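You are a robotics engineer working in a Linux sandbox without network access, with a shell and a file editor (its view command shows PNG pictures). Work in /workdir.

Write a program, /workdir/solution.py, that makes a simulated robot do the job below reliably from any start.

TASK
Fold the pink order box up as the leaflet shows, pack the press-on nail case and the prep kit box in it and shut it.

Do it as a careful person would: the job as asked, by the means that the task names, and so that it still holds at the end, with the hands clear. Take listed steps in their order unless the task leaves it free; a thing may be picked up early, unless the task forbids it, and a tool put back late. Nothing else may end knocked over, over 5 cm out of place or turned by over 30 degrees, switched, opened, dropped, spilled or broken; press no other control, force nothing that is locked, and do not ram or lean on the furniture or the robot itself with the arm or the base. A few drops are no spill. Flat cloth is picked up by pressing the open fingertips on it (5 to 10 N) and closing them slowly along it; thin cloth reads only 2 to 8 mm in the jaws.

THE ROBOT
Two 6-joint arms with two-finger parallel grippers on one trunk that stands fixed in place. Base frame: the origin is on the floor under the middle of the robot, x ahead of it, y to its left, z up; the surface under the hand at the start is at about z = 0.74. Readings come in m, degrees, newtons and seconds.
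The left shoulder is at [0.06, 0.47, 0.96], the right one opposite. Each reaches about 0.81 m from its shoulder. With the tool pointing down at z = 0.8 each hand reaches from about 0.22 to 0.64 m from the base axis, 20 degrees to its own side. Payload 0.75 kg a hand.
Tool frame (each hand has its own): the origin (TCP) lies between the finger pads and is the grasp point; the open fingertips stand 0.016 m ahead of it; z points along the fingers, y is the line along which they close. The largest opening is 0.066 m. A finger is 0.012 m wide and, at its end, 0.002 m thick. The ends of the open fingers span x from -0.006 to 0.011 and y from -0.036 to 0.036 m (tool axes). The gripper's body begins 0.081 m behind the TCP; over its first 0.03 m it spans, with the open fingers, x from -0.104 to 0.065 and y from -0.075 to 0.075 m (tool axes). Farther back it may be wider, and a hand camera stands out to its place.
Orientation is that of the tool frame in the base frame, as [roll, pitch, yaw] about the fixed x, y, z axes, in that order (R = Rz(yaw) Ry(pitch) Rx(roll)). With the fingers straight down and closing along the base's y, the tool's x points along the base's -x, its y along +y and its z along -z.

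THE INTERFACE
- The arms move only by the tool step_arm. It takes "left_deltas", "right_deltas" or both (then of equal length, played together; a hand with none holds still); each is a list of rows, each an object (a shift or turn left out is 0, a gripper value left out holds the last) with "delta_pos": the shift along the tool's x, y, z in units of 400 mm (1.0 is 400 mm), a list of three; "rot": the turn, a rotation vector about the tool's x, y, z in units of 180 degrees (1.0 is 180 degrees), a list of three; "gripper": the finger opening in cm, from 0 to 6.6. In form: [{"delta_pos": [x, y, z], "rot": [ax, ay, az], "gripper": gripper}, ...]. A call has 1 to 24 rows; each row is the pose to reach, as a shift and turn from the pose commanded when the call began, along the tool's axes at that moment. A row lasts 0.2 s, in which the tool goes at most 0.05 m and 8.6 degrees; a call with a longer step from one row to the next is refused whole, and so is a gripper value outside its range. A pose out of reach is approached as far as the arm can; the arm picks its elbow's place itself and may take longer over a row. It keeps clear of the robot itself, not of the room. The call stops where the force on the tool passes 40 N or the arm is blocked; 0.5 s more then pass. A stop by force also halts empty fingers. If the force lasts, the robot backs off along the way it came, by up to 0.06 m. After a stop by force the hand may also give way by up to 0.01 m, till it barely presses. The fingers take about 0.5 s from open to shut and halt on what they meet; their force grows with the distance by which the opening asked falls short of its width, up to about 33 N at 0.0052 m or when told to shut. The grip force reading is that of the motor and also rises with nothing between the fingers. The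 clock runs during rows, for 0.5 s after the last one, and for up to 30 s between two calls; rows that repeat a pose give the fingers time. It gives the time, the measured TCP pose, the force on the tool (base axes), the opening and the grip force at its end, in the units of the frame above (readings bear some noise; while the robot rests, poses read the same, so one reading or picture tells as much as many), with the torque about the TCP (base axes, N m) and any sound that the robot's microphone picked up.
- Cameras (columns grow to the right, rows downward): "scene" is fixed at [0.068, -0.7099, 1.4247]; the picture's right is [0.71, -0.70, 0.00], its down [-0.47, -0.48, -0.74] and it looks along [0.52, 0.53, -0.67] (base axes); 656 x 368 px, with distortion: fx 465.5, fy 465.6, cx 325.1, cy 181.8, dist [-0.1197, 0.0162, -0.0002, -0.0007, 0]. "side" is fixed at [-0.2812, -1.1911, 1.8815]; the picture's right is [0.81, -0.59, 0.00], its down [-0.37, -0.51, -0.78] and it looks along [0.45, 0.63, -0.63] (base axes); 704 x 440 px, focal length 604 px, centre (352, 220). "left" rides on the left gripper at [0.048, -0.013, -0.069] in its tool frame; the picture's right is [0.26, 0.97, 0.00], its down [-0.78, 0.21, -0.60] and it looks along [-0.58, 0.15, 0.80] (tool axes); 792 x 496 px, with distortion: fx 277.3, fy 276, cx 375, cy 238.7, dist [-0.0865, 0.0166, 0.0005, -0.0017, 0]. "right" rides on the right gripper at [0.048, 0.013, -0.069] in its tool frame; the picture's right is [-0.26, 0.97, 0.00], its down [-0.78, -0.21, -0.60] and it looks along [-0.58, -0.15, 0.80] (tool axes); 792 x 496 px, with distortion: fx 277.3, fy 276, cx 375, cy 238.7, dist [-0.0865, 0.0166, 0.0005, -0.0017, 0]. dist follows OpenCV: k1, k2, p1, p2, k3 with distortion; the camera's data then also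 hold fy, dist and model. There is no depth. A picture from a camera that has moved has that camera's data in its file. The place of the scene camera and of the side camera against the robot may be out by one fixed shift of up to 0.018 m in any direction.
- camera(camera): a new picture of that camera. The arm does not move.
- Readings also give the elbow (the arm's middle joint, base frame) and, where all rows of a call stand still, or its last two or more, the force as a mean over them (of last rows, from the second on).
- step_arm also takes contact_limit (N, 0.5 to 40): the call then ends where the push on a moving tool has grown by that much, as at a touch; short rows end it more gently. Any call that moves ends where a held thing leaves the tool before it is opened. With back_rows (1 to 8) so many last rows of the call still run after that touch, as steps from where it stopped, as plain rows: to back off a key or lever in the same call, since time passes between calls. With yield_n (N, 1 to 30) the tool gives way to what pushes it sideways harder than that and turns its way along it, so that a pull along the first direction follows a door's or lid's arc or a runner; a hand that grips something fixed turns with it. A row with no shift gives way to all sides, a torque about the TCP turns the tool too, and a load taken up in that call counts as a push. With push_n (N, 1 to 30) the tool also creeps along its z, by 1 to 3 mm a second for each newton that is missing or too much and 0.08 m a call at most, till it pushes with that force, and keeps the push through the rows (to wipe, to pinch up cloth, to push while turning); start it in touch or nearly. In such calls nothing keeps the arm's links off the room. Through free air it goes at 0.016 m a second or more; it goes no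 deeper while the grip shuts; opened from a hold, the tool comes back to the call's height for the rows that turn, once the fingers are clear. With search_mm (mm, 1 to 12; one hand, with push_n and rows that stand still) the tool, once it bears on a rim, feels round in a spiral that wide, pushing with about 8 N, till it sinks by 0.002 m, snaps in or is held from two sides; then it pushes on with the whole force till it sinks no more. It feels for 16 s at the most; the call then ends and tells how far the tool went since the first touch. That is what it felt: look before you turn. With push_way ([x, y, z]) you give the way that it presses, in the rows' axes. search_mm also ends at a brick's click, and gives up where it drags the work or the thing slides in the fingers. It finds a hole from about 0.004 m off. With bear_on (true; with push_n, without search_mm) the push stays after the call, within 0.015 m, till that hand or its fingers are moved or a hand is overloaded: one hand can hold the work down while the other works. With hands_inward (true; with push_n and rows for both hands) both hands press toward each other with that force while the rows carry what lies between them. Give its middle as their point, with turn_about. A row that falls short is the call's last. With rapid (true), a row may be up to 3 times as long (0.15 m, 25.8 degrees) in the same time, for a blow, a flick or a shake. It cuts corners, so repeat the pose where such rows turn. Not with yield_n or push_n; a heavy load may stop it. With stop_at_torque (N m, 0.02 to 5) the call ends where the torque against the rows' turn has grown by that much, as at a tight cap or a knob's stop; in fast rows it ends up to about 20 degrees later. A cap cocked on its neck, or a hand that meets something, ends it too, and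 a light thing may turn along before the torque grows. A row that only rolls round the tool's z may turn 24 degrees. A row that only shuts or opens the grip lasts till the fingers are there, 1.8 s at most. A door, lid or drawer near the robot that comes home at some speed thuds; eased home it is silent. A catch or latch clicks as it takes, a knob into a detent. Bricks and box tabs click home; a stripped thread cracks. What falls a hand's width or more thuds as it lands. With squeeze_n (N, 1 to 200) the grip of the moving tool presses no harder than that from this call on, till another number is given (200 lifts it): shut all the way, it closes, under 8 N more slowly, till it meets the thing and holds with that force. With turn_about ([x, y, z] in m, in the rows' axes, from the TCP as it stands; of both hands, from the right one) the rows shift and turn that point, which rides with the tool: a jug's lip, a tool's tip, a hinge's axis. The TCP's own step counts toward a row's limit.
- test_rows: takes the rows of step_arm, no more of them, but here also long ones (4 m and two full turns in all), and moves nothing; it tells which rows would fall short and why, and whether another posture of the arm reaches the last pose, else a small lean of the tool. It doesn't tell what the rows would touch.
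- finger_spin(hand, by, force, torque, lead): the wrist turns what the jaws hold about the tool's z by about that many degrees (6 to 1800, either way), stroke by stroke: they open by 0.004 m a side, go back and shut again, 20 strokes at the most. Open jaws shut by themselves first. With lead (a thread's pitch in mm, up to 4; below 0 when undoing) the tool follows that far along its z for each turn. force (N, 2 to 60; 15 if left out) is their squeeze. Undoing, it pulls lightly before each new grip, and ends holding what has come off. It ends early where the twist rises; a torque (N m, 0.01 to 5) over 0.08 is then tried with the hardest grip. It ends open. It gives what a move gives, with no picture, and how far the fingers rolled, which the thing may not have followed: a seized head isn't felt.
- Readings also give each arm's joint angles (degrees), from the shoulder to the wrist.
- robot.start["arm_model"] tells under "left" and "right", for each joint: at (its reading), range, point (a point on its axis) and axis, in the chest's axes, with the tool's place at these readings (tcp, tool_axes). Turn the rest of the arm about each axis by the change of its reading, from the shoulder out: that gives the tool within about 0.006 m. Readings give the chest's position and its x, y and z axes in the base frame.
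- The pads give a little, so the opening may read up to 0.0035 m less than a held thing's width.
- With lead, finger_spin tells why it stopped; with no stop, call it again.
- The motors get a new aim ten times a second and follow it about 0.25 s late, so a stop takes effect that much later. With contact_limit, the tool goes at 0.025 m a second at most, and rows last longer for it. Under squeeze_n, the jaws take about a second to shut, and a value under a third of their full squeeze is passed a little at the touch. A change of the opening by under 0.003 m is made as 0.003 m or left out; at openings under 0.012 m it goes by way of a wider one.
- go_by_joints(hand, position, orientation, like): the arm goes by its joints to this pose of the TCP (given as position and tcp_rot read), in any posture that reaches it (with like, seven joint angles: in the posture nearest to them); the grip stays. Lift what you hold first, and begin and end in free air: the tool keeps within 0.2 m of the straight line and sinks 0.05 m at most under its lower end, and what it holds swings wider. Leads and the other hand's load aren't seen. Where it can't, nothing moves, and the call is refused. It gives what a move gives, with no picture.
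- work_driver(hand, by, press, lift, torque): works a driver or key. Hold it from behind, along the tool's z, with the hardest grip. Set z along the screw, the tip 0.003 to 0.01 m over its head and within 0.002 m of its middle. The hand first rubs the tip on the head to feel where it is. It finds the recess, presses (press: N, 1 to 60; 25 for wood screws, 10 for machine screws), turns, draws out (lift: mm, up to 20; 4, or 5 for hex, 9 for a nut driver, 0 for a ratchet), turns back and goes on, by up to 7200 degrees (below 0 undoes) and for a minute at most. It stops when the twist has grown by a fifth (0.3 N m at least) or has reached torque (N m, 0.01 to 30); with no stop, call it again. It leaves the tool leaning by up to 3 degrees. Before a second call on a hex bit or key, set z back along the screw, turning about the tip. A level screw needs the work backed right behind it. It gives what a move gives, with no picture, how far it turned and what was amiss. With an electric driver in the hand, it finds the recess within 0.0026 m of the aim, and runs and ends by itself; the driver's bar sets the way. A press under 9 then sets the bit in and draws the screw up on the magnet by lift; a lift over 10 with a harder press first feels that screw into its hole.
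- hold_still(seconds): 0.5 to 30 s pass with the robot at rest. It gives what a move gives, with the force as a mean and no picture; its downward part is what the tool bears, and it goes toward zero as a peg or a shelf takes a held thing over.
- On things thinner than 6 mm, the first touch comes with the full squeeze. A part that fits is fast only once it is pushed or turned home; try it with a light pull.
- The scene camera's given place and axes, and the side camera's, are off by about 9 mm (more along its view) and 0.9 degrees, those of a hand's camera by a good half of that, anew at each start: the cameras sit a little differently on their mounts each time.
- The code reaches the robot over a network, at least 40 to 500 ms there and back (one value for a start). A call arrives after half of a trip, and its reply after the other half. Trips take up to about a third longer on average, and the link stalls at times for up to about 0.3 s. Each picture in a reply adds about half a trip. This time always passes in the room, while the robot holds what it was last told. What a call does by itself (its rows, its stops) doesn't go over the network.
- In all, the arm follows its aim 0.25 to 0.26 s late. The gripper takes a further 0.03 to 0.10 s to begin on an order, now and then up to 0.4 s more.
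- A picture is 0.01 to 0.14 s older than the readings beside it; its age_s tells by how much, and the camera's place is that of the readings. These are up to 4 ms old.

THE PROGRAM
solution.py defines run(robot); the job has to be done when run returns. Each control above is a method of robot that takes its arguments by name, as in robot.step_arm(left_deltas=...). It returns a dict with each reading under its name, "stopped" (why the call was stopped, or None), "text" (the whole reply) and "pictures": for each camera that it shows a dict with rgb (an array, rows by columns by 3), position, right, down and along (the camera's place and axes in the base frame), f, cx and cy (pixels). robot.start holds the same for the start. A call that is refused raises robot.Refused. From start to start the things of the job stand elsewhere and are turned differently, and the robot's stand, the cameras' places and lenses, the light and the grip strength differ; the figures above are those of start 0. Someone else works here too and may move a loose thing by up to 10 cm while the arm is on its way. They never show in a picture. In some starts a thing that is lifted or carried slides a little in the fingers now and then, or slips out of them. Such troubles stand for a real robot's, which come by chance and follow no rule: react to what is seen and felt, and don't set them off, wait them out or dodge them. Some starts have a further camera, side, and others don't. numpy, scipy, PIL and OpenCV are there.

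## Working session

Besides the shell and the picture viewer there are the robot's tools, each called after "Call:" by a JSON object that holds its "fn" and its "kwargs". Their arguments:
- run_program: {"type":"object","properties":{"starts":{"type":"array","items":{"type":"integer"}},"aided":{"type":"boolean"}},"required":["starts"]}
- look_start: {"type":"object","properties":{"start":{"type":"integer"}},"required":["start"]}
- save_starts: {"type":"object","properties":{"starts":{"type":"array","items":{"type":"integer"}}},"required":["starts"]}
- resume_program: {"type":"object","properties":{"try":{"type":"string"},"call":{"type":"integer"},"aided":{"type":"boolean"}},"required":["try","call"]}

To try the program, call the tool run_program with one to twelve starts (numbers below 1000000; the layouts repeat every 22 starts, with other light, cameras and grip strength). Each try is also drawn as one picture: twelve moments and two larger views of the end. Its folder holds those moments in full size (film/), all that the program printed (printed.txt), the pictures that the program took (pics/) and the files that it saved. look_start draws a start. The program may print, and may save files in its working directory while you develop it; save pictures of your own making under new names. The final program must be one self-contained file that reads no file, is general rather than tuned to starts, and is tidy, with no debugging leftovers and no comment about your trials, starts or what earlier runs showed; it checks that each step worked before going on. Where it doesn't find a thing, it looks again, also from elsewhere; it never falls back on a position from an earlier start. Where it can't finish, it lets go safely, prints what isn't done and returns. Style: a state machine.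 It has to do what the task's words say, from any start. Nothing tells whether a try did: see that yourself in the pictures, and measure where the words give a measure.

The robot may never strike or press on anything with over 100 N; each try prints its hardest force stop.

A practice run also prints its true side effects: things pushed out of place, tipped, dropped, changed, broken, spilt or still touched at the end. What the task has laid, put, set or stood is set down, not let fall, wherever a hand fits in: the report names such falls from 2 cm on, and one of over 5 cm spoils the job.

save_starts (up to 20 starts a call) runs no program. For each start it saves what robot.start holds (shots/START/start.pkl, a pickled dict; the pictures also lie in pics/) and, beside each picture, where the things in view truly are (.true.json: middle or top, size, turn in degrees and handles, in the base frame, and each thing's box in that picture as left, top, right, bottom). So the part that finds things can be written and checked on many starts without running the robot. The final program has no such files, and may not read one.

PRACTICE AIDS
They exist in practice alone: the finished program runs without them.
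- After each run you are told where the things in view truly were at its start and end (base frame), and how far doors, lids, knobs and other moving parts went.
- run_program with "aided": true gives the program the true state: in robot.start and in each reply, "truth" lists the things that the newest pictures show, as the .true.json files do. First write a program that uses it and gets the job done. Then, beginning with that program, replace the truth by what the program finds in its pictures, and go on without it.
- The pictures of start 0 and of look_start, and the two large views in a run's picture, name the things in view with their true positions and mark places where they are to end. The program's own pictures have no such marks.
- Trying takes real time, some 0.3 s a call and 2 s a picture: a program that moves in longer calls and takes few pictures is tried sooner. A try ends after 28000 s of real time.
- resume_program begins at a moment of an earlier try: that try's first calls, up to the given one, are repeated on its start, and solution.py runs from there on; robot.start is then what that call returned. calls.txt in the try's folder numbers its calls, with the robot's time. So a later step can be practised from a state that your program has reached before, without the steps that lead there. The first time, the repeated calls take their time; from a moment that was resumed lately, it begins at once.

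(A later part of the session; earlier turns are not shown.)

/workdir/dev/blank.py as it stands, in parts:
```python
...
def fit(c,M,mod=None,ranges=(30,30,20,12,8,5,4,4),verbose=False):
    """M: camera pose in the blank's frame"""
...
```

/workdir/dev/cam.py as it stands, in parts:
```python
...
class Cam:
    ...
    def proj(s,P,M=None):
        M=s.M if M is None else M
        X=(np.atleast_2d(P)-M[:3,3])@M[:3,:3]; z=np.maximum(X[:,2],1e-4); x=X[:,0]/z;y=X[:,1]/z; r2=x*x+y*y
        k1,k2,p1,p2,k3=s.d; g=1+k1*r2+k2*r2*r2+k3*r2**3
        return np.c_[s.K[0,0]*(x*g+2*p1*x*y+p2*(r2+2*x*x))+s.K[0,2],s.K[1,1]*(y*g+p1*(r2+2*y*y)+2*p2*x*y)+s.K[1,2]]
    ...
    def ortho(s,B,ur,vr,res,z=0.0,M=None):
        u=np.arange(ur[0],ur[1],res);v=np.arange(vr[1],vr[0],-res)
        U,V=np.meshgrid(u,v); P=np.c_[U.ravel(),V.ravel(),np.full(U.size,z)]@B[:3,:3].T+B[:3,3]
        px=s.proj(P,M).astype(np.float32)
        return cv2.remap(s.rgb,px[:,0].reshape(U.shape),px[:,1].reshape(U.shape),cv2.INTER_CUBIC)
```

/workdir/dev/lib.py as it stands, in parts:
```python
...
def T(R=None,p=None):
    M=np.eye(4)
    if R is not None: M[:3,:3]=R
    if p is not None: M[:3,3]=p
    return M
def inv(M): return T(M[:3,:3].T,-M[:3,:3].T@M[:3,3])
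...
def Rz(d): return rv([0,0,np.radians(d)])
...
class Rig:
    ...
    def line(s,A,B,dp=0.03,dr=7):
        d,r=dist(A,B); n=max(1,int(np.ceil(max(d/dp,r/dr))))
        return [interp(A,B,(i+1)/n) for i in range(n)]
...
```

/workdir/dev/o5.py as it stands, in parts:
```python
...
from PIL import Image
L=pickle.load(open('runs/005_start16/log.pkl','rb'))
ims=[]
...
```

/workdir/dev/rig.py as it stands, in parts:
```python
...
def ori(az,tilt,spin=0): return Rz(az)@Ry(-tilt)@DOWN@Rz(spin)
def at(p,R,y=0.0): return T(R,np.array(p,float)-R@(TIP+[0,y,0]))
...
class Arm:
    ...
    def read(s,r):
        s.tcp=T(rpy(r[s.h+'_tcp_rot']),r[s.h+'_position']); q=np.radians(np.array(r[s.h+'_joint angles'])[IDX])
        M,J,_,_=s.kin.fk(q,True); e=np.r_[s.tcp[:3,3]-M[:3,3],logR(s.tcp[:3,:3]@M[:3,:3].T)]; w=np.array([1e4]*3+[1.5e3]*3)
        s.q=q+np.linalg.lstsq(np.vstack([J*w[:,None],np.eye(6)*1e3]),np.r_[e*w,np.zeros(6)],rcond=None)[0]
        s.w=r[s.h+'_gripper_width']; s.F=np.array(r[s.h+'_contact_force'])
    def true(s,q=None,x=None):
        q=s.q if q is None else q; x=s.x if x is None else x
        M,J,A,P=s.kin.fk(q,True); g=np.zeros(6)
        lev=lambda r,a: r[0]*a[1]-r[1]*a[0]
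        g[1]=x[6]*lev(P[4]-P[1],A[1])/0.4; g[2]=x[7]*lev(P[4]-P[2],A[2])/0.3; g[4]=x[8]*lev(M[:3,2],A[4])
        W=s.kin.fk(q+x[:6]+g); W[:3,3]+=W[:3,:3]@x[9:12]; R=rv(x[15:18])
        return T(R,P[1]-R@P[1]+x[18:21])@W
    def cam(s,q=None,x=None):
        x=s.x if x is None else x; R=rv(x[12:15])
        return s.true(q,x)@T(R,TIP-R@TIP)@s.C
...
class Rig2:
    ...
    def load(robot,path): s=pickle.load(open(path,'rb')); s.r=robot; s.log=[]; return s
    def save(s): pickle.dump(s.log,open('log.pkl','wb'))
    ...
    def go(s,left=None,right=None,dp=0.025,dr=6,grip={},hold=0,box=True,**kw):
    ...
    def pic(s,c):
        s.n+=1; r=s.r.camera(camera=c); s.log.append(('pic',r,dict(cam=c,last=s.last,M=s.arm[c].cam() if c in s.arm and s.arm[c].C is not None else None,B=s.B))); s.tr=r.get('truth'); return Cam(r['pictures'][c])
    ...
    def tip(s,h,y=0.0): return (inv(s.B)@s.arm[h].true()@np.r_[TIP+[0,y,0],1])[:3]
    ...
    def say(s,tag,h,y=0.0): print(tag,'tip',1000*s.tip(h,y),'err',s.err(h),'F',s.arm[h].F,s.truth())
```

```bash
cd /workdir; cat dev/cam.py dev/blank.py dev/fing.py; cat solution.py
```

```text
import numpy as np,cv2
from lib import *
class Cam:
    def __init__(s,p):
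        s.rgb=p['rgb']; s.K=np.array([[p['f'],0,p['cx']],[0,p.get('fy',p['f']),p['cy']],[0,0,1.]]); s.d=np.array(p.get('dist',np.zeros(5)),float)
        s.M=T(Rot.from_matrix(np.column_stack([p['right'],p['down'],p['along']])).as_matrix(),p['position'])
    def proj(s,P,M=None):
        M=s.M if M is None else M
        X=(np.atleast_2d(P)-M[:3,3])@M[:3,:3]; z=np.maximum(X[:,2],1e-4); x=X[:,0]/z;y=X[:,1]/z; r2=x*x+y*y
        k1,k2,p1,p2,k3=s.d; g=1+k1*r2+k2*r2*r2+k3*r2**3
        return np.c_[s.K[0,0]*(x*g+2*p1*x*y+p2*(r2+2*x*x))+s.K[0,2],s.K[1,1]*(y*g+p1*(r2+2*y*y)+2*p2*x*y)+s.K[1,2]]
    def rays(s,px):
        n=cv2.undistortPointsIter(np.array(px,float).reshape(-1,1,2),s.K,s.d,None,None,(3,50,1e-9)).reshape(-1,2); return np.c_[n,np.ones(len(n))]
    def ortho(s,B,ur,vr,res,z=0.0,M=None):
        u=np.arange(ur[0],ur[1],res);v=np.arange(vr[1],vr[0],-res)
        U,V=np.meshgrid(u,v); P=np.c_[U.ravel(),V.ravel(),np.full(U.size,z)]@B[:3,:3].T+B[:3,3]
        px=s.proj(P,M).astype(np.float32)
        return cv2.remap(s.rgb,px[:,0].reshape(U.shape),px[:,1].reshape(U.shape),cv2.INTER_CUBIC)
from cam import *
from scipy.ndimage import map_coordinates as mc, gaussian_filter as gf
TH=0.0025
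# half outline (v>0), mm, from the front end to the lid flap
HALF=np.array([(-186,0),(-186,32),(-189,33),(-189,64),(-186,65),(-186,82),(-124,84.5),(-124,89),(-122.7,90.5),(-122.7,132.8),(-104,142.3),(-63.3,142.3),(-63.3,144),(63.3,144),(63.3,142.3),(104,142.3),(122.7,132.8),(122.7,90),(124,86),(131.5,83),(134,94),(140,102),(158,117.5),(184,131),(222,131),(238,83),(247,82),(247,76),(294.5,66),(294.5,0)],float)
def model(half=HALF,step=0.006):
    P=[];N=[];K=[];ID=[]
    for sg in(1,-1):
        h=half*[1,sg]/1000
        for i in range(len(h)-1):
            a,b=h[i],h[i+1];L=np.linalg.norm(b-a)
            if L<0.012: continue
            t=(b-a)/L;n=np.array([-t[1],t[0]])*sg
            for f in np.linspace(0.003/L,1-0.003/L,int(L/step)+1):
                P.append(np.r_[a+(b-a)*f,0]);N.append(np.r_[n,0]);K.append(0);ID.append(i)
    cre=[((-66.7,-80),(-66.7,80)),((66.7,-80),(66.7,80)),((123.7,-76),(123.7,76)),((246.9,-70),(246.9,70))]
    for sg in(1,-1): cre+=[((-58,86.5*sg),(58,86.5*sg)),((-63.3,95*sg),(-63.3,138*sg)),((63.3,95*sg),(63.3,138*sg)),((135,82*sg),(228,82*sg))]
    for j,(a,b) in enumerate(cre):
        a=np.array(a)/1000;b=np.array(b)/1000;L=np.linalg.norm(b-a);t=(b-a)/L
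        for f in np.linspace(0,1,int(L/step)+1): P.append(np.r_[a+(b-a)*f,TH]);N.append([t[1],-t[0],0]);K.append(1);ID.append(100+j)
    return np.array(P),np.array(N),np.array(K),np.array(ID)
def fit(c,M,mod=None,ranges=(30,30,20,12,8,5,4,4),verbose=False):
    """M: camera pose in the blank's frame"""
    P0,N,K,ID=mod or model()
    f=c.rgb.astype(float); D=gf(f[...,0]-f[...,1],0.6); Lm=gf(f.mean(2),0.6); H,W=D.shape
    pink=(D/(3*Lm+20))
    for rg in ranges:
        P=P0.copy(); away=((M[:3,3]-P)*N).sum(1)<0; P[(K==0)&away,2]=TH
        X=(P-M[:3,3])@M[:3,:3]; ok=(X[:,2]>0.02)&(np.hypot(X[:,0],X[:,1])<1.9*X[:,2])
        px=c.proj(P,M); t=c.proj(P+np.cross([0,0,1],N)*1e-3,M)-px; n=np.c_[t[:,1],-t[:,0]]; n/=np.linalg.norm(n,axis=1)[:,None]+1e-12
        dn=c.proj(P+N*1e-3,M)-px; sc=(dn*n).sum(1); n*=np.sign(sc)[:,None]; sc=np.abs(sc)
        ok&=(px[:,0]>4)&(px[:,0]<W-5)&(px[:,1]>4)&(px[:,1]<H-5)
        s=np.arange(-rg-4,rg+4.01,0.5); S=px[:,None]+n[:,None]*s[None,:,None]
        g=lambda I:mc(I,[S[...,1],S[...,0]],order=1,mode='nearest')
        d=g(D);l=g(Lm);pk=g(pink)
        e0=(d[:,6:-10]-d[:,10:-6])*(pk[:,2:-14]>0.07)*(pk[:,16:]<0.05)*(l[:,16:]>32)
        e1=((l[:,2:-14]+l[:,14:-2])/2-l[:,8:-8])*(pk[:,0:-16]>0.07)*(pk[:,16:]>0.07)*(pk[:,8:-8]>0.09)*3
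        e=np.where(K[:,None]==0,e0,e1); j=np.clip(e.argmax(1),1,e.shape[1]-2); I=np.arange(len(j))
        a,b,cc=e[I,j-1],e[I,j],e[I,j+1]; off=s[8:-8][j]+0.25*np.clip((a-cc)/(a-2*b+cc-1e-9),-1,1)
        good=ok&(b>9)&((K==0)|(rg<=12))
        if good.sum()<15: return M,None
        tgt=px+n*off[:,None]
        for it in range(4):
            p0=c.proj(P[good],M); r=((tgt[good]-p0)*n[good]).sum(1)
            J=np.stack([((c.proj(P[good],M@T(rv(dx[3:]),dx[:3]))-p0)*n[good]).sum(1)/1e-5 for dx in np.eye(6)*1e-5],1)
            w=1/(1+(r/max(rg/5,0.7))**2)
            dx=np.linalg.solve(J.T@(J*w[:,None])+np.diag([1e4]*3+[1e3]*3)*(rg/10)**2,J.T@(w*r)); M=M@T(rv(dx[3:]),dx[:3])
    return M,dict(H=J.T@(J*w[:,None]),n=int(good.sum()),nok=int(ok.sum()),rms=float(np.median(np.abs(r))),res=r/sc[good],ID=ID[good],P=P[good],px=tgt[good],all=px[ok],sc=sc[good],away=away[good])
from cam import *
from scipy.ndimage import map_coordinates as mc, gaussian_filter as gf
FP=np.array([8.3,-1.35,-0.44,1.8,0.207,0.415,0.35,0.094])
def finger_pts(w,fp=FP):
    xa,xb,yi,yo,sa,so,sb,si=fp; P=[];D=[];S=[]
    for sg in(1,-1):
        m=np.array([1,sg,1.])
        A=np.array([xa,w*500+yi,16]);Bp=np.array([xb,w*500+yi,16]);Ao=np.array([xa,w*500+yo,16])
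        for a,d,ts,s in((A,Bp-A,np.linspace(.2,.8,8),1),(Ao,np.array([sa,so,-1]),np.linspace(2,22,8),-1),(Bp,np.array([-sb,si,-1]),np.linspace(2,22,8),1)):
            for t in ts: P.append((a+d*t)*m/1000);D.append(unit(d*m));S.append(s*sg)
    return np.array(P),np.array(D),np.array(S)
def finger_fit(c,C,w,fp=FP):
    """C: nominal camera pose in the tool frame"""
    L=np.log(gf(c.rgb.astype(float).mean(2),0.7)+15); Lin=gf(c.rgb.astype(float).mean(2),0.5)
    P,D,S=finger_pts(w,fp)
    def geo(C):
        px=c.proj(P,C); t=c.proj(P+D*1e-4,C)-px; t/=np.linalg.norm(t,axis=1)[:,None]
        return px,np.c_[t[:,1],-t[:,0]]*-S[:,None]
    g=lambda I,X:mc(I,[X[...,1],X[...,0]],order=1,mode='nearest')
    px,n=geo(C)
    J=np.stack([(c.proj(P,T(None,d)@C)-px)/1e-4 for d in np.eye(3)*1e-4],-1)
    G=np.array(np.meshgrid(*[np.arange(-10,10.1,0.8)/1000]*3)).reshape(3,-1).T
    X=px[None]+np.einsum('pij,gj->gpi',J,G)
    sc=np.clip(g(L,X+2*n)-g(L,X-2*n),-0.2,0.7).mean(1); C=T(None,G[sc.argmax()])@C
    for it in range(4):
        px,n=geo(C); s=np.arange(-5,5.01,0.25); v=g(Lin,px[:,None]+n[:,None]*s[None,:,None])
        e=v[:,8:]-v[:,:-8]; j=np.clip(e.argmax(1),1,e.shape[1]-2);I=np.arange(len(j)); a,b,cc=e[I,j-1],e[I,j],e[I,j+1]
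        r=s[4:-4][j]+0.125*np.clip((a-cc)/(a-2*b+cc-1e-9),-1,1); ok=b>15
        A=np.einsum('pij,pi->pj',J,n); wt=ok/(1+(r/0.8)**2)
        dx=np.linalg.solve(A.T@(A*wt[:,None])+1e4*np.eye(3),A.T@(wt*r)); C=T(None,dx)@C
    return C,dict(ok=ok,r=r,px=px+n*r[:,None],n=n,score=sc.max())
import sys; sys.path.insert(0,'/workdir/dev')
from rig import *
def run(robot):
    g=Rig2.load(robot,'/workdir/runs/008_start16/state_40.pkl')
    try:
        RR=ori(90,52,90); y=-0.033
        def arc(a,r,u=0.0): a=np.radians(a); return [u,-0.0845-r*np.cos(a),0.0015+r*np.sin(a)]
        g.go(right=[at([0,-0.16,0.04],RR,y),at([0,-0.155,0.008],RR,y)],grip={'right':0.066},hold=1)
        g.go(right=[at([0,-0.135,0.007],RR,y)],dp=0.01,free=False)
        a0=10
        for a1,dw in ((90,0),(90,0),(90,12),(120,0),(120,0),(120,12),(133,0),(140,0)):
            g.go(right=[at(arc(a,0.045),RR,y) for a in np.linspace(a0,a1,8)],dp=0.015,hold=1,free=False); g.say(f'to{a1}','right',y)
            if dw: robot.hold_still(seconds=dw); g.n+=1
            g.go(right=[at(arc(a,0.045),RR,y) for a in np.linspace(a1,25,7)],dp=0.02,hold=1,free=False); print('   back',dw,g.arm['right'].F,g.truth())
            a0=25
        g.last=robot.hold_still(seconds=20); g.n+=1; print(g.truth()); g.ckpt('end')
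    finally: g.save()
```

View /workdir/start0/pics/000_scene.png

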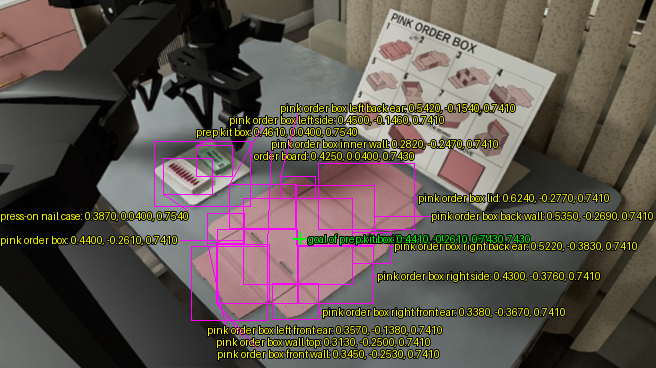

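View /workdir/start0/pics/000_side.png

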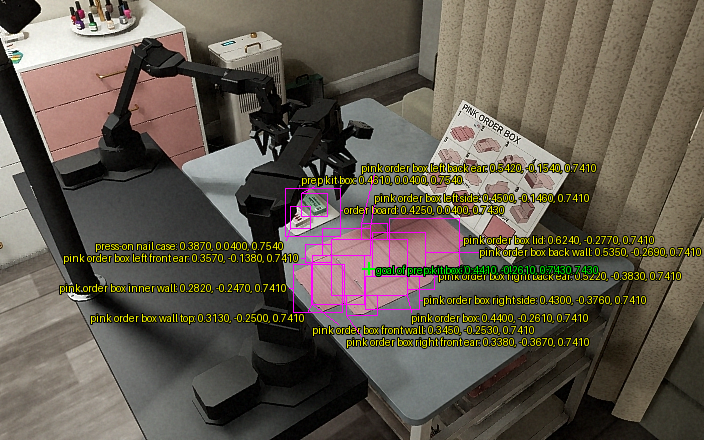

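```bash
cd /workdir; ls runs/010_start16 runs/010_start16/film shots/16 shots/16/pics; cat shots/16/pics/*scene*.true.json | head -c 3500
```

```text
runs/010_start16:
calls.txt
film
film.png
log.pkl
pics
printed.txt
solution.py
state_61.pkl

runs/010_start16/film:
00_72s.png
01_78s.png
02_83s.png
03_89s.png
04_101s.png
05_109s.png
06_109s.png
07_117s.png
08_130s.png
09_137s.png
10_163s.png
11_164s.png

shots/16:
pics
start.pkl

shots/16/pics:
000_left.json
000_left.png
000_left.true.json
000_right.json
000_right.png
000_right.true.json
000_scene.json
000_scene.png
000_scene.true.json
000_side.json
000_side.png
000_side.true.json
{"time_s": 0.0, "things": [{"name": "pink order box", "centre": [0.321, -0.055, 0.741], "size": [0.173, 0.133, 0.003], "yaw": -88.0, "tilt": 0, "foot_top_z": [0.74, 0.743], "box": [270, 156, 367, 234]}, {"name": "press-on nail case", "centre": [0.287, 0.24, 0.754], "size": [0.112, 0.052, 0.015], "yaw": -87.0, "tilt": 0, "foot_top_z": [0.746, 0.761], "box": [399, 242, 462, 299]}, {"name": "pink order box inside", "top": [0.323, -0.055, 0.743], "size": [0.146, 0.096], "yaw": -88.0}, {"name": "prep kit box", "centre": [0.361, 0.24, 0.754], "size": [0.09, 0.042, 0.016], "yaw": -95.0, "tilt": 0, "foot_top_z": [0.746, 0.761], "box": [379, 268, 429, 319]}, {"name": "pink order box back wall", "centre": [0.416, -0.052, 0.741], "moves": "turns", "axis": [0.03, -1.0, 0.0], "pivot": [0.388, -0.053, 0.741], "now": -0.0, "shut_open": [90.0, 0.0], "box": [249, 185, 322, 250]}, {"name": "pink order box right side", "centre": [0.325, -0.17, 0.741], "moves": "turns", "axis": [-1.0, -0.03, 0.0], "pivot": [0.324, -0.141, 0.741], "now": -0.0, "shut_open": [90.0, 0.0], "box": [255, 143, 313, 184]}, {"name": "pink order box right back ear", "centre": [0.417, -0.167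, 0.741], "handles": [[0.44, -0.162, 0.741]], "moves": "turns", "axis": [0.03, -1.0, 0.0], "pivot": [0.388, -0.168, 0.741], "now": 0.0, "shut_open": [90.0, 0.0], "box": [237, 171, 269, 199]}, {"name": "pink order box front wall", "centre": [0.226, -0.058, 0.741], "moves": "turns", "axis": [-0.03, 1.0, 0.0], "pivot": [0.254, -0.057, 0.741], "now": -0.0, "shut_open": [90.0, 0.0], "box": [313, 143, 385, 199]}, {"name": "pink order box right front ear", "centre": [0.232, -0.173, 0.741], "handles": [[0.209, -0.169, 0.741]], "moves": "turns", "axis": [-0.03, 1.0, 0.0], "pivot": [0.262, -0.172, 0.741], "now": -0.0, "shut_open": [90.0, 0.0], "box": [297, 134, 330, 156]}, {"name": "pink order box left side", "centre": [0.317, 0.06, 0.741], "moves": "turns", "axis": [1.0, 0.03, 0.0], "pivot": [0.318, 0.032, 0.741], "now": -0.0, "shut_open": [90.0, 0.0], "box": [323, 200, 385, 251]}, {"name": "pink order box wall top", "centre": [0.194, -0.059, 0.741], "moves": "turns", "axis": [-0.03, 1.0, 0.0], "pivot": [0.197, -0.059, 0.741], "now": -0.0, "shut_open": [90.0, 0.0], "box": [332, 143, 385, 184]}, {"name": "pink order box left back ear", "centre": [0.41, 0.063, 0.741], "handles": [[0.433, 0.053, 0.741]], "moves": "turns", "axis": [0.03, -1.0, 0.0], "pivot": [0.38, 0.063, 0.741], "now": 0.0, "shut_open": [90.0, 0.0], "box": [303, 234, 342, 265]}, {"name": "pink order box lid", "centre": [0.506, -0.049, 0.741], "moves": "turns", "axis": [0.03, -1.0, 0.0], "pivot": [0.445, -0.051, 0.741], "now": -0.0, "shut_open": [90.0, 0.0], "box": [203, 201, 299, 286]}, {"name": "pink order box inner wall", "centre": [0.162, -0.06, 0.741], "handles": [[0.142, -0.06, 0.741]], "moves": "turns", "axis": [-0.03, 1.0, 0.0], "pivot": [0.191, -0.059, 0.741], "now": -0.0, "shut_open": [90.0, 0.0], "box": [334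, 136, 394, 183]}, {"name": "pink order box left front ear", "centre": [0.225, 0.057, 0.741], "handles": [[0.203, 0.045, 0.741]], "moves": "turns", "axis": [-0.03, 1.0, 0.0], "pivot": [0.254, 0.059, 0.741], "now": -0.0, "shut_open": [90.0, 0.0], "box": [367, 185, 399, 214]}, {"name": "pink order box right lid wing", "centre": [0.512, -0.152, 0.741], "handles": [[0.527, -0.171, 0.741]], "moves": "turns", "axis": [-1.0, -0.03, 0.0], "pivot": [0.509, -0.131, 0.741], "now": 0.0, "shut_open": [90.0, 0.0], "box": [200, 199, 248, 230]}]}
```

```bash
cd /workdir; for r in runs/*; do echo $r $(ls $r/pics | grep png | tr '\n' ' '); done; cat dev/mont.py; python3 -c "
import pickle,numpy as np
for k in range(22):
    s=pickle.load(open(f'shots/{k}/start.pkl','rb'))
    print(k,np.round(s['pictures']['scene']['position'],2),np.round(s['chest position'],3),np.round(np.load('dev/true_poses.npy')[k],3), np.round(s['arm_model']['right']['point'][0],3))
"
```

```text
runs/003_start0 000_left.png 000_right.png 000_scene.png 000_side.png 003_right.png
runs/004_start8 000_left.png 000_right.png 000_scene.png 000_side.png 004_right.png 006_right.png 008_right.png 011_right.png 013_right.png 016_right.png 018_right.png 021_right.png 023_right.png 026_right.png 028_right.png 031_right.png 033_right.png 036_right.png 038_right.png 040_right.png 043_right.png 045_right.png 050_left.png 052_left.png 055_left.png 057_left.png 059_left.png 062_left.png 064_left.png 066_left.png 069_left.png 071_left.png 073_left.png 075_left.png 078_left.png 080_left.png 083_left.png 085_left.png 088_left.png 090_left.png 094_left.png 097_left.png 099_left.png 101_left.png 102_right.png 105_left.png
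runs/005_start16 000_left.png 000_right.png 000_scene.png 000_side.png 004_left.png 006_left.png 007_right.png 010_left.png 011_right.png 014_left.png 015_right.png 017_left.png 018_right.png 021_left.png 022_scene.png 023_side.png 025_left.png 026_scene.png 027_side.png
runs/006_start16 000_left.png 000_right.png 000_scene.png 000_side.png 004_left.png 006_left.png 009_left.png 011_left.png 014_left.png 016_right.png 019_right.png 021_right.png 024_right.png 026_right.png 037_right.png 043_right.png 044_left.png
runs/007_start16 027_right.png 039_right.png 045_right.png
runs/008_start16 046_right.png 049_right.png 053_right.png
runs/009_start16 054_right.png 075_right.png 076_scene.png
runs/010_start16 055_right.png
import sys,glob
from PIL import Image,ImageDraw
def mont(files,cols,scale,out='/workdir/v.png',crop=None,rot=0):
    ims=[Image.open(f).convert('RGB') for f in files]
    if crop: ims=[i.crop(crop) for i in ims]
    if rot: ims=[i.rotate(rot) for i in ims]
    w=int(max(i.size[0] for i in ims)*scale);h=int(max(i.size[1] for i in ims)*scale)
    W=Image.new('RGB',(w*cols,h*((len(ims)+cols-1)//cols)))
    for k,(i,f) in enumerate(zip(ims,files)):
        i=i.resize((int(i.size[0]*scale),int(i.size[1]*scale)),Image.LANCZOS); ImageDraw.Draw(i).text((3,3),f.split('/')[-1],fill=(255,255,0))
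        W.paste(i,((k%cols)*w,(k//cols)*h))
    W.save(out)
if __name__=='__main__': mont(sys.argv[3:],int(sys.argv[1]),float(sys.argv[2]))
0 [ 0.07 -0.71  1.42] [ 0.   -0.    0.96] [ 0.44  -0.261 -0.086] [ 0.06  -0.47  -0.048]
1 [ 0.06 -1.06  1.61] [0.   0.   0.96] [ 0.36  -0.262 -0.058] [ 0.06  -0.47  -0.048]
2 [ 0.2  -0.71  1.41] [0.   0.   0.96] [ 0.389 -0.212 -0.121] [ 0.06  -0.47  -0.048]
3 [ 0.27 -0.65  1.36] [-0.    0.    0.96] [ 0.338 -0.107 -0.031] [ 0.06  -0.47  -0.048]
4 [0.25 0.65 1.4 ] [-0.    0.    0.96] [ 0.35  -0.142  0.01 ] [ 0.06  -0.47  -0.048]
5 [ 0.25 -0.69  1.52] [ 0.   -0.    0.96] [ 0.335 -0.162  0.09 ] [ 0.06  -0.47  -0.048]
6 [0.84 0.19 1.5 ] [-0.    0.    0.96] [ 0.37  -0.259  0.107] [ 0.06  -0.47  -0.048]
7 [0.83 0.14 1.59] [ 0.   -0.    0.96] [ 0.401 -0.261  0.063] [ 0.06  -0.47  -0.048]
8 [-0.05 -0.99  1.48] [0.   0.   0.96] [ 0.37  -0.149  0.024] [ 0.06  -0.47  -0.048]
9 [ 0.22 -0.85  1.38] [-0.    0.    0.96] [ 0.357 -0.25  -0.089] [ 0.06  -0.47  -0.048]
10 [ 0.31 -1.3   1.84] [0.   0.   0.96] [ 0.344 -0.152  0.015] [ 0.06  -0.47  -0.048]
11 [0.22 0.53 1.53] [ 0.   -0.    0.96] [ 0.381 -0.145 -0.037] [ 0.06  -0.47  -0.048]
12 [ 0.15 -0.89  1.73] [ 0.   -0.    0.96] [ 0.358 -0.155  0.044] [ 0.06  -0.47  -0.048]
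13 [ 0.38 -0.72  1.42] [-0.    0.    0.96] [ 0.344 -0.156  0.044] [ 0.06  -0.47  -0.048]
14 [ 0.34 -0.78  1.33] [ 0.   -0.    0.96] [ 0.323 -0.212 -0.107] [ 0.06  -0.47  -0.048]
15 [0.88 0.66 1.65] [-0.   -0.    0.96] [ 0.29  -0.212 -0.08 ] [ 0.06  -0.47  -0.048]
16 [0.73 0.42 1.57] [-0.    0.    0.96] [ 0.321 -0.055  0.031] [ 0.06  -0.47  -0.048]
17 [0.3  0.85 1.61] [0.   0.   0.96] [ 0.412 -0.2   -0.083] [ 0.06  -0.47  -0.048]
18 [ 0.75 -0.42  1.53] [-0.   -0.    0.96] [ 0.345 -0.159  0.078] [ 0.06  -0.47  -0.048]
19 [0.25 0.66 1.34] [-0.   -0.    0.96] [ 0.343 -0.155  0.072] [ 0.06  -0.47  -0.048]
20 [ 0.32 -1.17  1.52] [ 0.   -0.    0.96] [ 0.387 -0.202  0.009] [ 0.06  -0.47  -0.048]
21 [ 0.24 -0.72  1.45] [0.   0.   0.96] [ 0.353 -0.16  -0.135] [ 0.06  -0.47  -0.048]
```

```bash
cd /workdir; python3 dev/mont.py 2 0.8 runs/005_start16/pics/004_left.png runs/005_start16/pics/025_left.png runs/006_start16/pics/044_left.png runs/009_start16/pics/075_right.png
```

```text
(no output)
```

View /workdir/v.png

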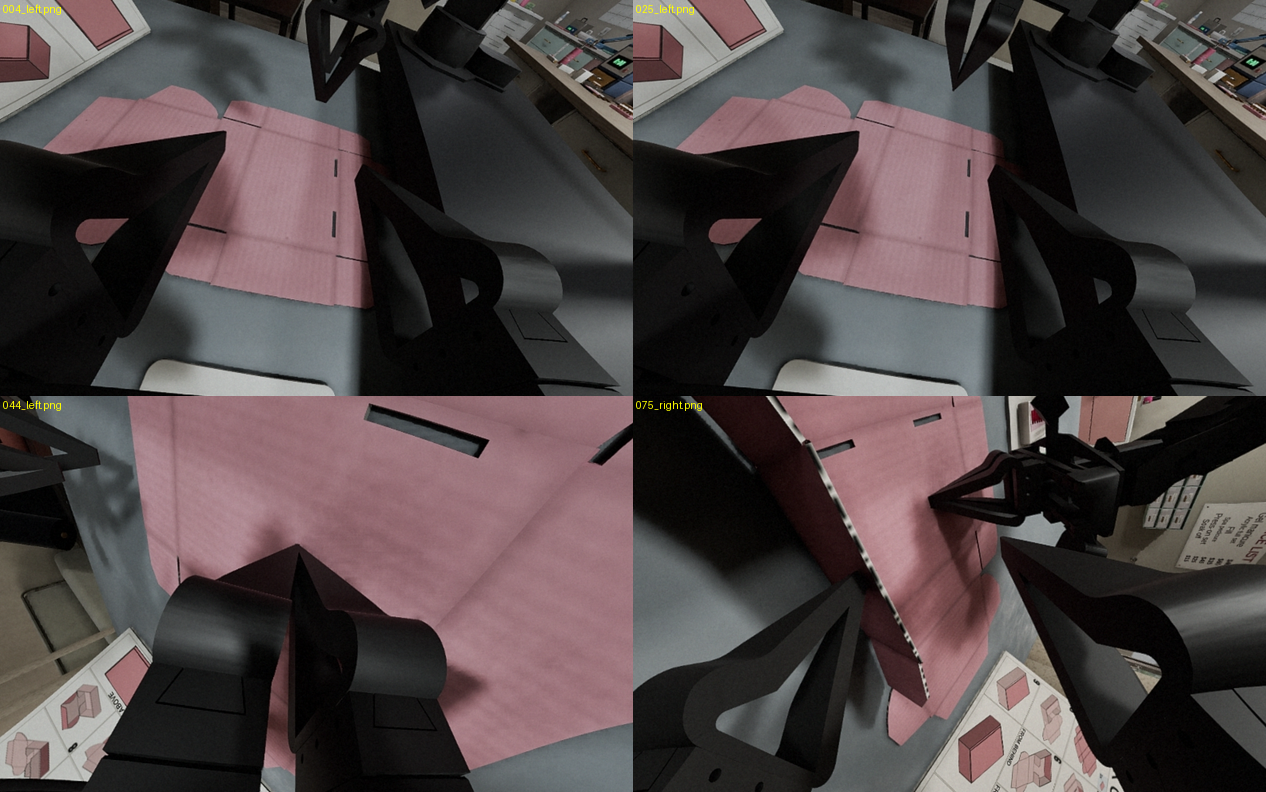

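```bash
cd /workdir; cat > dev/o9.py <<'E'
import sys; sys.path.insert(0,'/workdir/dev')
from rig import *
import cv2
log=pickle.load(open('runs/006_start16/log.pkl','rb'))
g=pickle.load(open('runs/006_start16/state_21.pkl','rb'))
ims=[]
for k,r,inf in log:
    if k=='pic':
        h=inf['cam']; A=g.arm[h]; A.read(inf['last']); c=Cam(r['pictures'][h]); M=A.cam()
        print(h,M[:3,3]*1000)
        # view: columns = angle in x-z plane, rows = y along a nominal edge
        ang=np.radians(np.arange(0,90,0.1)); Y=np.arange(-0.25,0.2,0.003)
        d=0.25
        P=np.stack([M[0,3]-d*np.sin(ang)[None,:]+0*Y[:,None],Y[:,None]+0*ang[None,:],M[2,3]-d*np.cos(ang)[None,:]+0*Y[:,None]],-1).reshape(-1,3)
        X=(P-M[:3,3])@M[:3,:3]; px=c.proj(P,M).astype(np.float32); px[(X[:,2]<0.02)|(np.hypot(X[:,0],X[:,1])>1.9*X[:,2])]=-10
        im=cv2.remap(c.rgb,px[:,0].reshape(len(Y),-1),px[:,1].reshape(len(Y),-1),cv2.INTER_LINEAR)
        im=(255*(im/255.)**0.5).astype(np.uint8)[25:125]
        cv2.putText(im,f'{h} {M[0,3]*1000:.0f} {M[2,3]*1000:.0f}',(5,15),0,0.5,(255,255,0))
        for a in range(0,900,100): cv2.line(im,(a,90),(a,99),(0,255,0))
        ims.append(im)
cv2.imwrite('v.png',np.vstack(ims[:10])[...,::-1])
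E
python3 dev/o9.py
```

```text
left [298.8  12.4 995.2]
left [269.4  40.8 866. ]
left [287.2 110.2 848.5]
left [315.3 137.8 847.8]
left [ 262.7  201.3 1037.2]
right [ 299.9 -120.6  991.3]
right [ 274.9 -142.3  867.5]
right [ 293.4 -213.7  846. ]
right [ 325.8 -237.6  846.9]
right [ 278.  -307.8 1031.2]
right [ 278.4 -227.3  832. ]
right [ 276.7 -217.6  858.7]
left [271.7  13.9 826.6]
```

View /workdir/v.png

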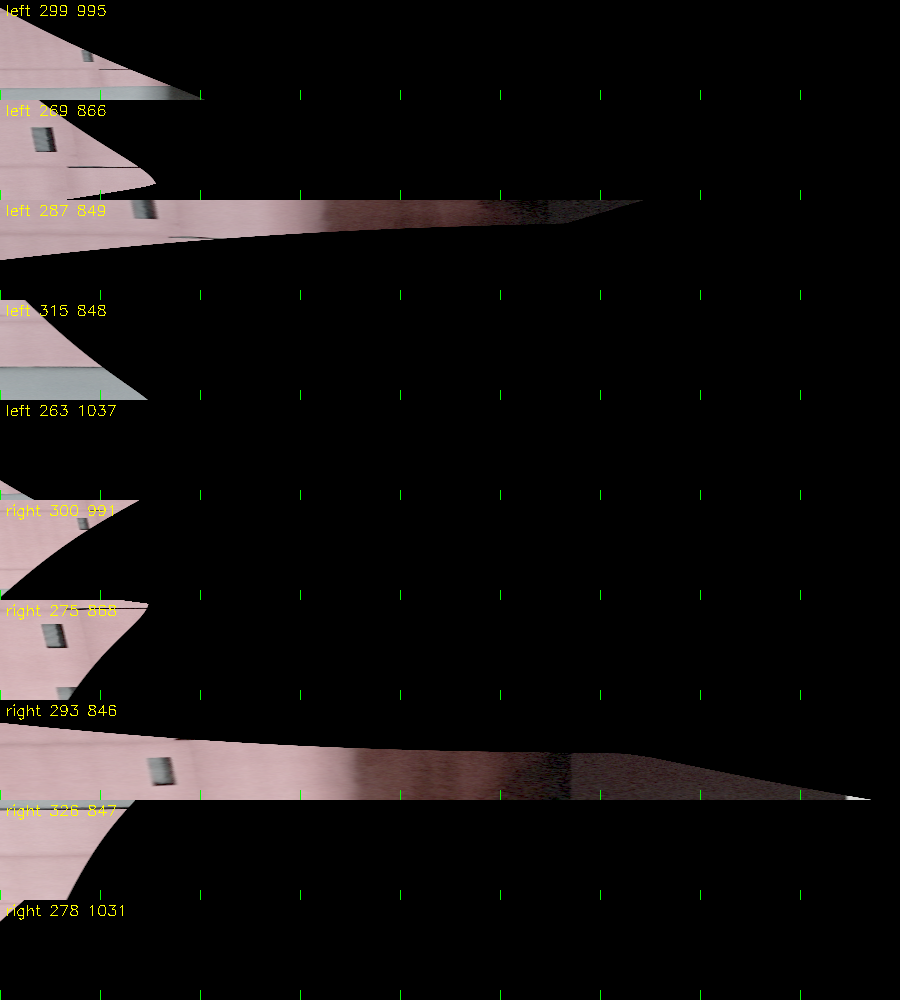

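```bash
cd /workdir; cat > dev/o9.py <<'E'
import sys; sys.path.insert(0,'/workdir/dev')
from rig import *
import cv2
ims=[]
def strip(c,M,tag):
    xs=np.arange(0.35,-0.1,-0.0005); Y=np.arange(-0.3,0.1,0.005)
    P=np.stack([xs[None,:]+0*Y[:,None],Y[:,None]+0*xs[None,:],0.74+0*Y[:,None]+0*xs[None,:]],-1).reshape(-1,3)
    X=(P-M[:3,3])@M[:3,:3]; px=c.proj(P,M).astype(np.float32); px[(X[:,2]<0.02)|(np.hypot(X[:,0],X[:,1])>1.9*X[:,2])]=-10
    im=cv2.remap(c.rgb,px[:,0].reshape(len(Y),-1),px[:,1].reshape(len(Y),-1),cv2.INTER_LINEAR)
    im=(255*(im/255.)**0.45).astype(np.uint8)
    cv2.putText(im,f'{tag} {M[0,3]*1000:.0f} {M[2,3]*1000:.0f}',(5,15),0,0.5,(255,255,0))
    for a in range(0,900,100): cv2.line(im,(a,70),(a,79),(0,255,0)); cv2.putText(im,f'{350-a//2}',(a+2,78),0,0.35,(0,255,0))
    ims.append(im)
for k in (1,6,16,18,20,19):
    s=pickle.load(open(f'shots/{k}/start.pkl','rb')); c=Cam(s['pictures']['scene']); strip(c,c.M,f's{k}')
log=pickle.load(open('runs/005_start16/log.pkl','rb'))
n=0
for k,r,inf in log:
    if k=='pic' and inf['cam']=='left':
        n+=1
        if n in(1,):
            c=Cam(r['pictures']['left']); M,i=blank.fit(c,inv(pickle.load(open('runs/006_start16/state_21.pkl','rb')).B)@c.M); M=pickle.load(open('runs/006_start16/state_21.pkl','rb')).B@M; strip(c,M,'hand')
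cv2.imwrite('v.png',np.vstack(ims)[...,::-1])
E
python3 dev/o9.py
```

```text
(no output)
```

View /workdir/v.png

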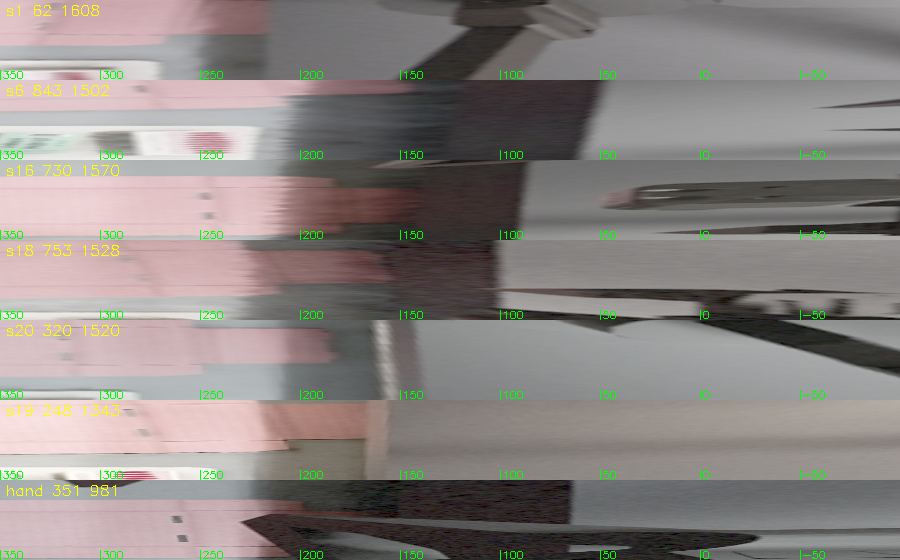

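```bash
cd /workdir; cat > dev/o10.py <<'E'
import sys; sys.path.insert(0,'/workdir/dev')
from rig import *
import cv2,json
tp=np.load('dev/true_poses.npy')
ims=[]
for k in range(22):
    s=pickle.load(open(f'shots/{k}/start.pkl','rb')); c=Cam(s['pictures']['side'])
    B=T(Rz(np.degrees(tp[k,2])),[tp[k,0],tp[k,1],0.74])
    M,i=blank.fit(c,inv(B)@c.M,ranges=(10,8,5,4,4))
    # keep the camera, shift only
    off=(B@M@np.r_[(inv(c.M)@np.r_[B[:3,3]+[.15,0,0],1])[:3],1])[:3]-(B[:3,3]+[.15,0,0])
    im=c.ortho(np.eye(4),(0.56,0.84),(-0.5,0.2),0.002,z=0.74,M=B@M).copy()
    for x in (0.65,0.7,0.75): 
        a=int((x-0.56)/0.002); im[::4,a]=(0,255,0)
    for y in (0,-0.2): im[int((0.2-y)/0.002),::4]=(0,255,0)
    cv2.putText(im,f'{k}',(2,14),0,0.5,(255,255,0)); ims.append(im)
ims+=[ims[0]*0]*2
cv2.imwrite('v.png',np.vstack([np.hstack(ims[i:i+8]) for i in (0,8,16)])[...,::-1])
E
python3 dev/o10.py
```

```text
(no output)
```

View /workdir/v.png

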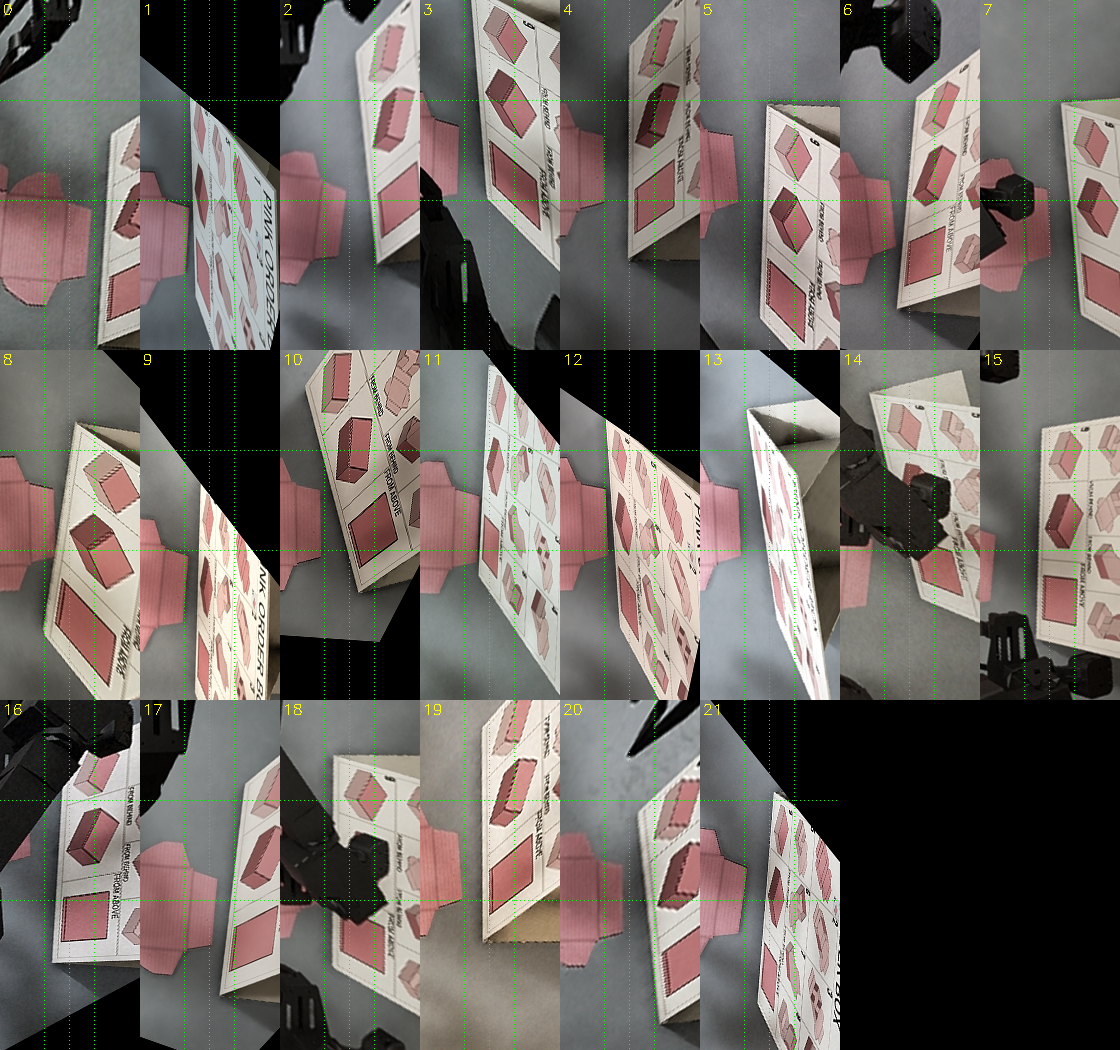

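```bash
cd /workdir; cat > solution.py <<'E'
import sys; sys.path.insert(0,'/workdir/dev')
from rig import *
def run(robot):
    g=Rig2.load(robot,'/workdir/runs/006_start16/state_21.pkl')
    try:
        print('L',g.tip('left'),'R',g.tip('right'))
        # right hand as the model, left camera looks
        RL=ori(-90,80,-90)
        g.go(left=at([0.05,0.13,0.16],ori(-90,60,0)),right=at([0.03,-0.12,0.12],ori(90,0,0)),grip={'left':0.066,'right':0.066},hold=2)
        g.pic('left'); pickle.dump((g.arm['left'].cam(),g.arm['right'].true(),g.arm['right'].w),open('p1.pkl','wb'))
        g.go(right=at([0.03,-0.12,0.12],ori(90,0,90)),hold=2)
        g.pic('left'); pickle.dump((g.arm['left'].cam(),g.arm['right'].true(),g.arm['right'].w),open('p2.pkl','wb'))
        g.go(right=at([0.03,-0.12,0.12],ori(90,0,0)),grip={'right':0.0},hold=2)
        g.pic('left'); pickle.dump((g.arm['left'].cam(),g.arm['right'].true(),g.arm['right'].w),open('p3.pkl','wb'))
        # drag the blank forward against the leaflet with two hands
        RL=ori(-90,25,0);RR=ori(90,25,0)
        g.go(left=[at([0,0.09,0.04],RL),at([0,0.09,0.006],RL)],right=[at([0,-0.09,0.04],RR),at([0,-0.09,0.006],RR)],grip={'left':0.03,'right':0.03},hold=1)
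        g.go(left=at([0,0.09,-0.002],RL),right=at([0,-0.09,-0.002],RR),dp=0.004,hold=1,free=False); g.say('L','left'); g.say('R','right')
        for u in (0.03,0.05,0.065,0.08):
            g.go(left=at([u,0.09,-0.002],RL),right=at([u,-0.09,-0.002],RR),dp=0.008,hold=1,free=False); g.say('L','left'); g.say('R','right')
        g.pic('side')
        g.go(left=at([0.02,0.09+0.03,-0.002],RL),right=at([0.02,-0.09+0.03,-0.002],RR),dp=0.008,hold=1,free=False); g.say('L','left')
        g.go(left=at([0.02,0.12,0.06],RL),right=at([0.02,-0.06,0.06],RR),hold=1); g.say('L','left')
        # board: press beside the items and drag left
        Bb=inv(g.B)@np.array([0.325,0.24+0.072,0.746,1]); RL=ori(-90,0,0); p=Bb[:3]
        g.go(left=[at(p+[0,0,0.06],RL),at(p+[0,0,0.004],RL)],grip={'left':0.05},hold=1)
        g.go(left=at(p+[0,0,-0.004],RL),dp=0.004,hold=1,free=False); g.say('L','left')
        g.go(left=at(p+[0,0.1,-0.004],RL),dp=0.008,hold=1,free=False); g.say('L','left')
        g.go(left=at(p+[0,0.1,0.06],RL)); g.pic('scene')
    finally: g.save()
E
```

```text
(no output)
```

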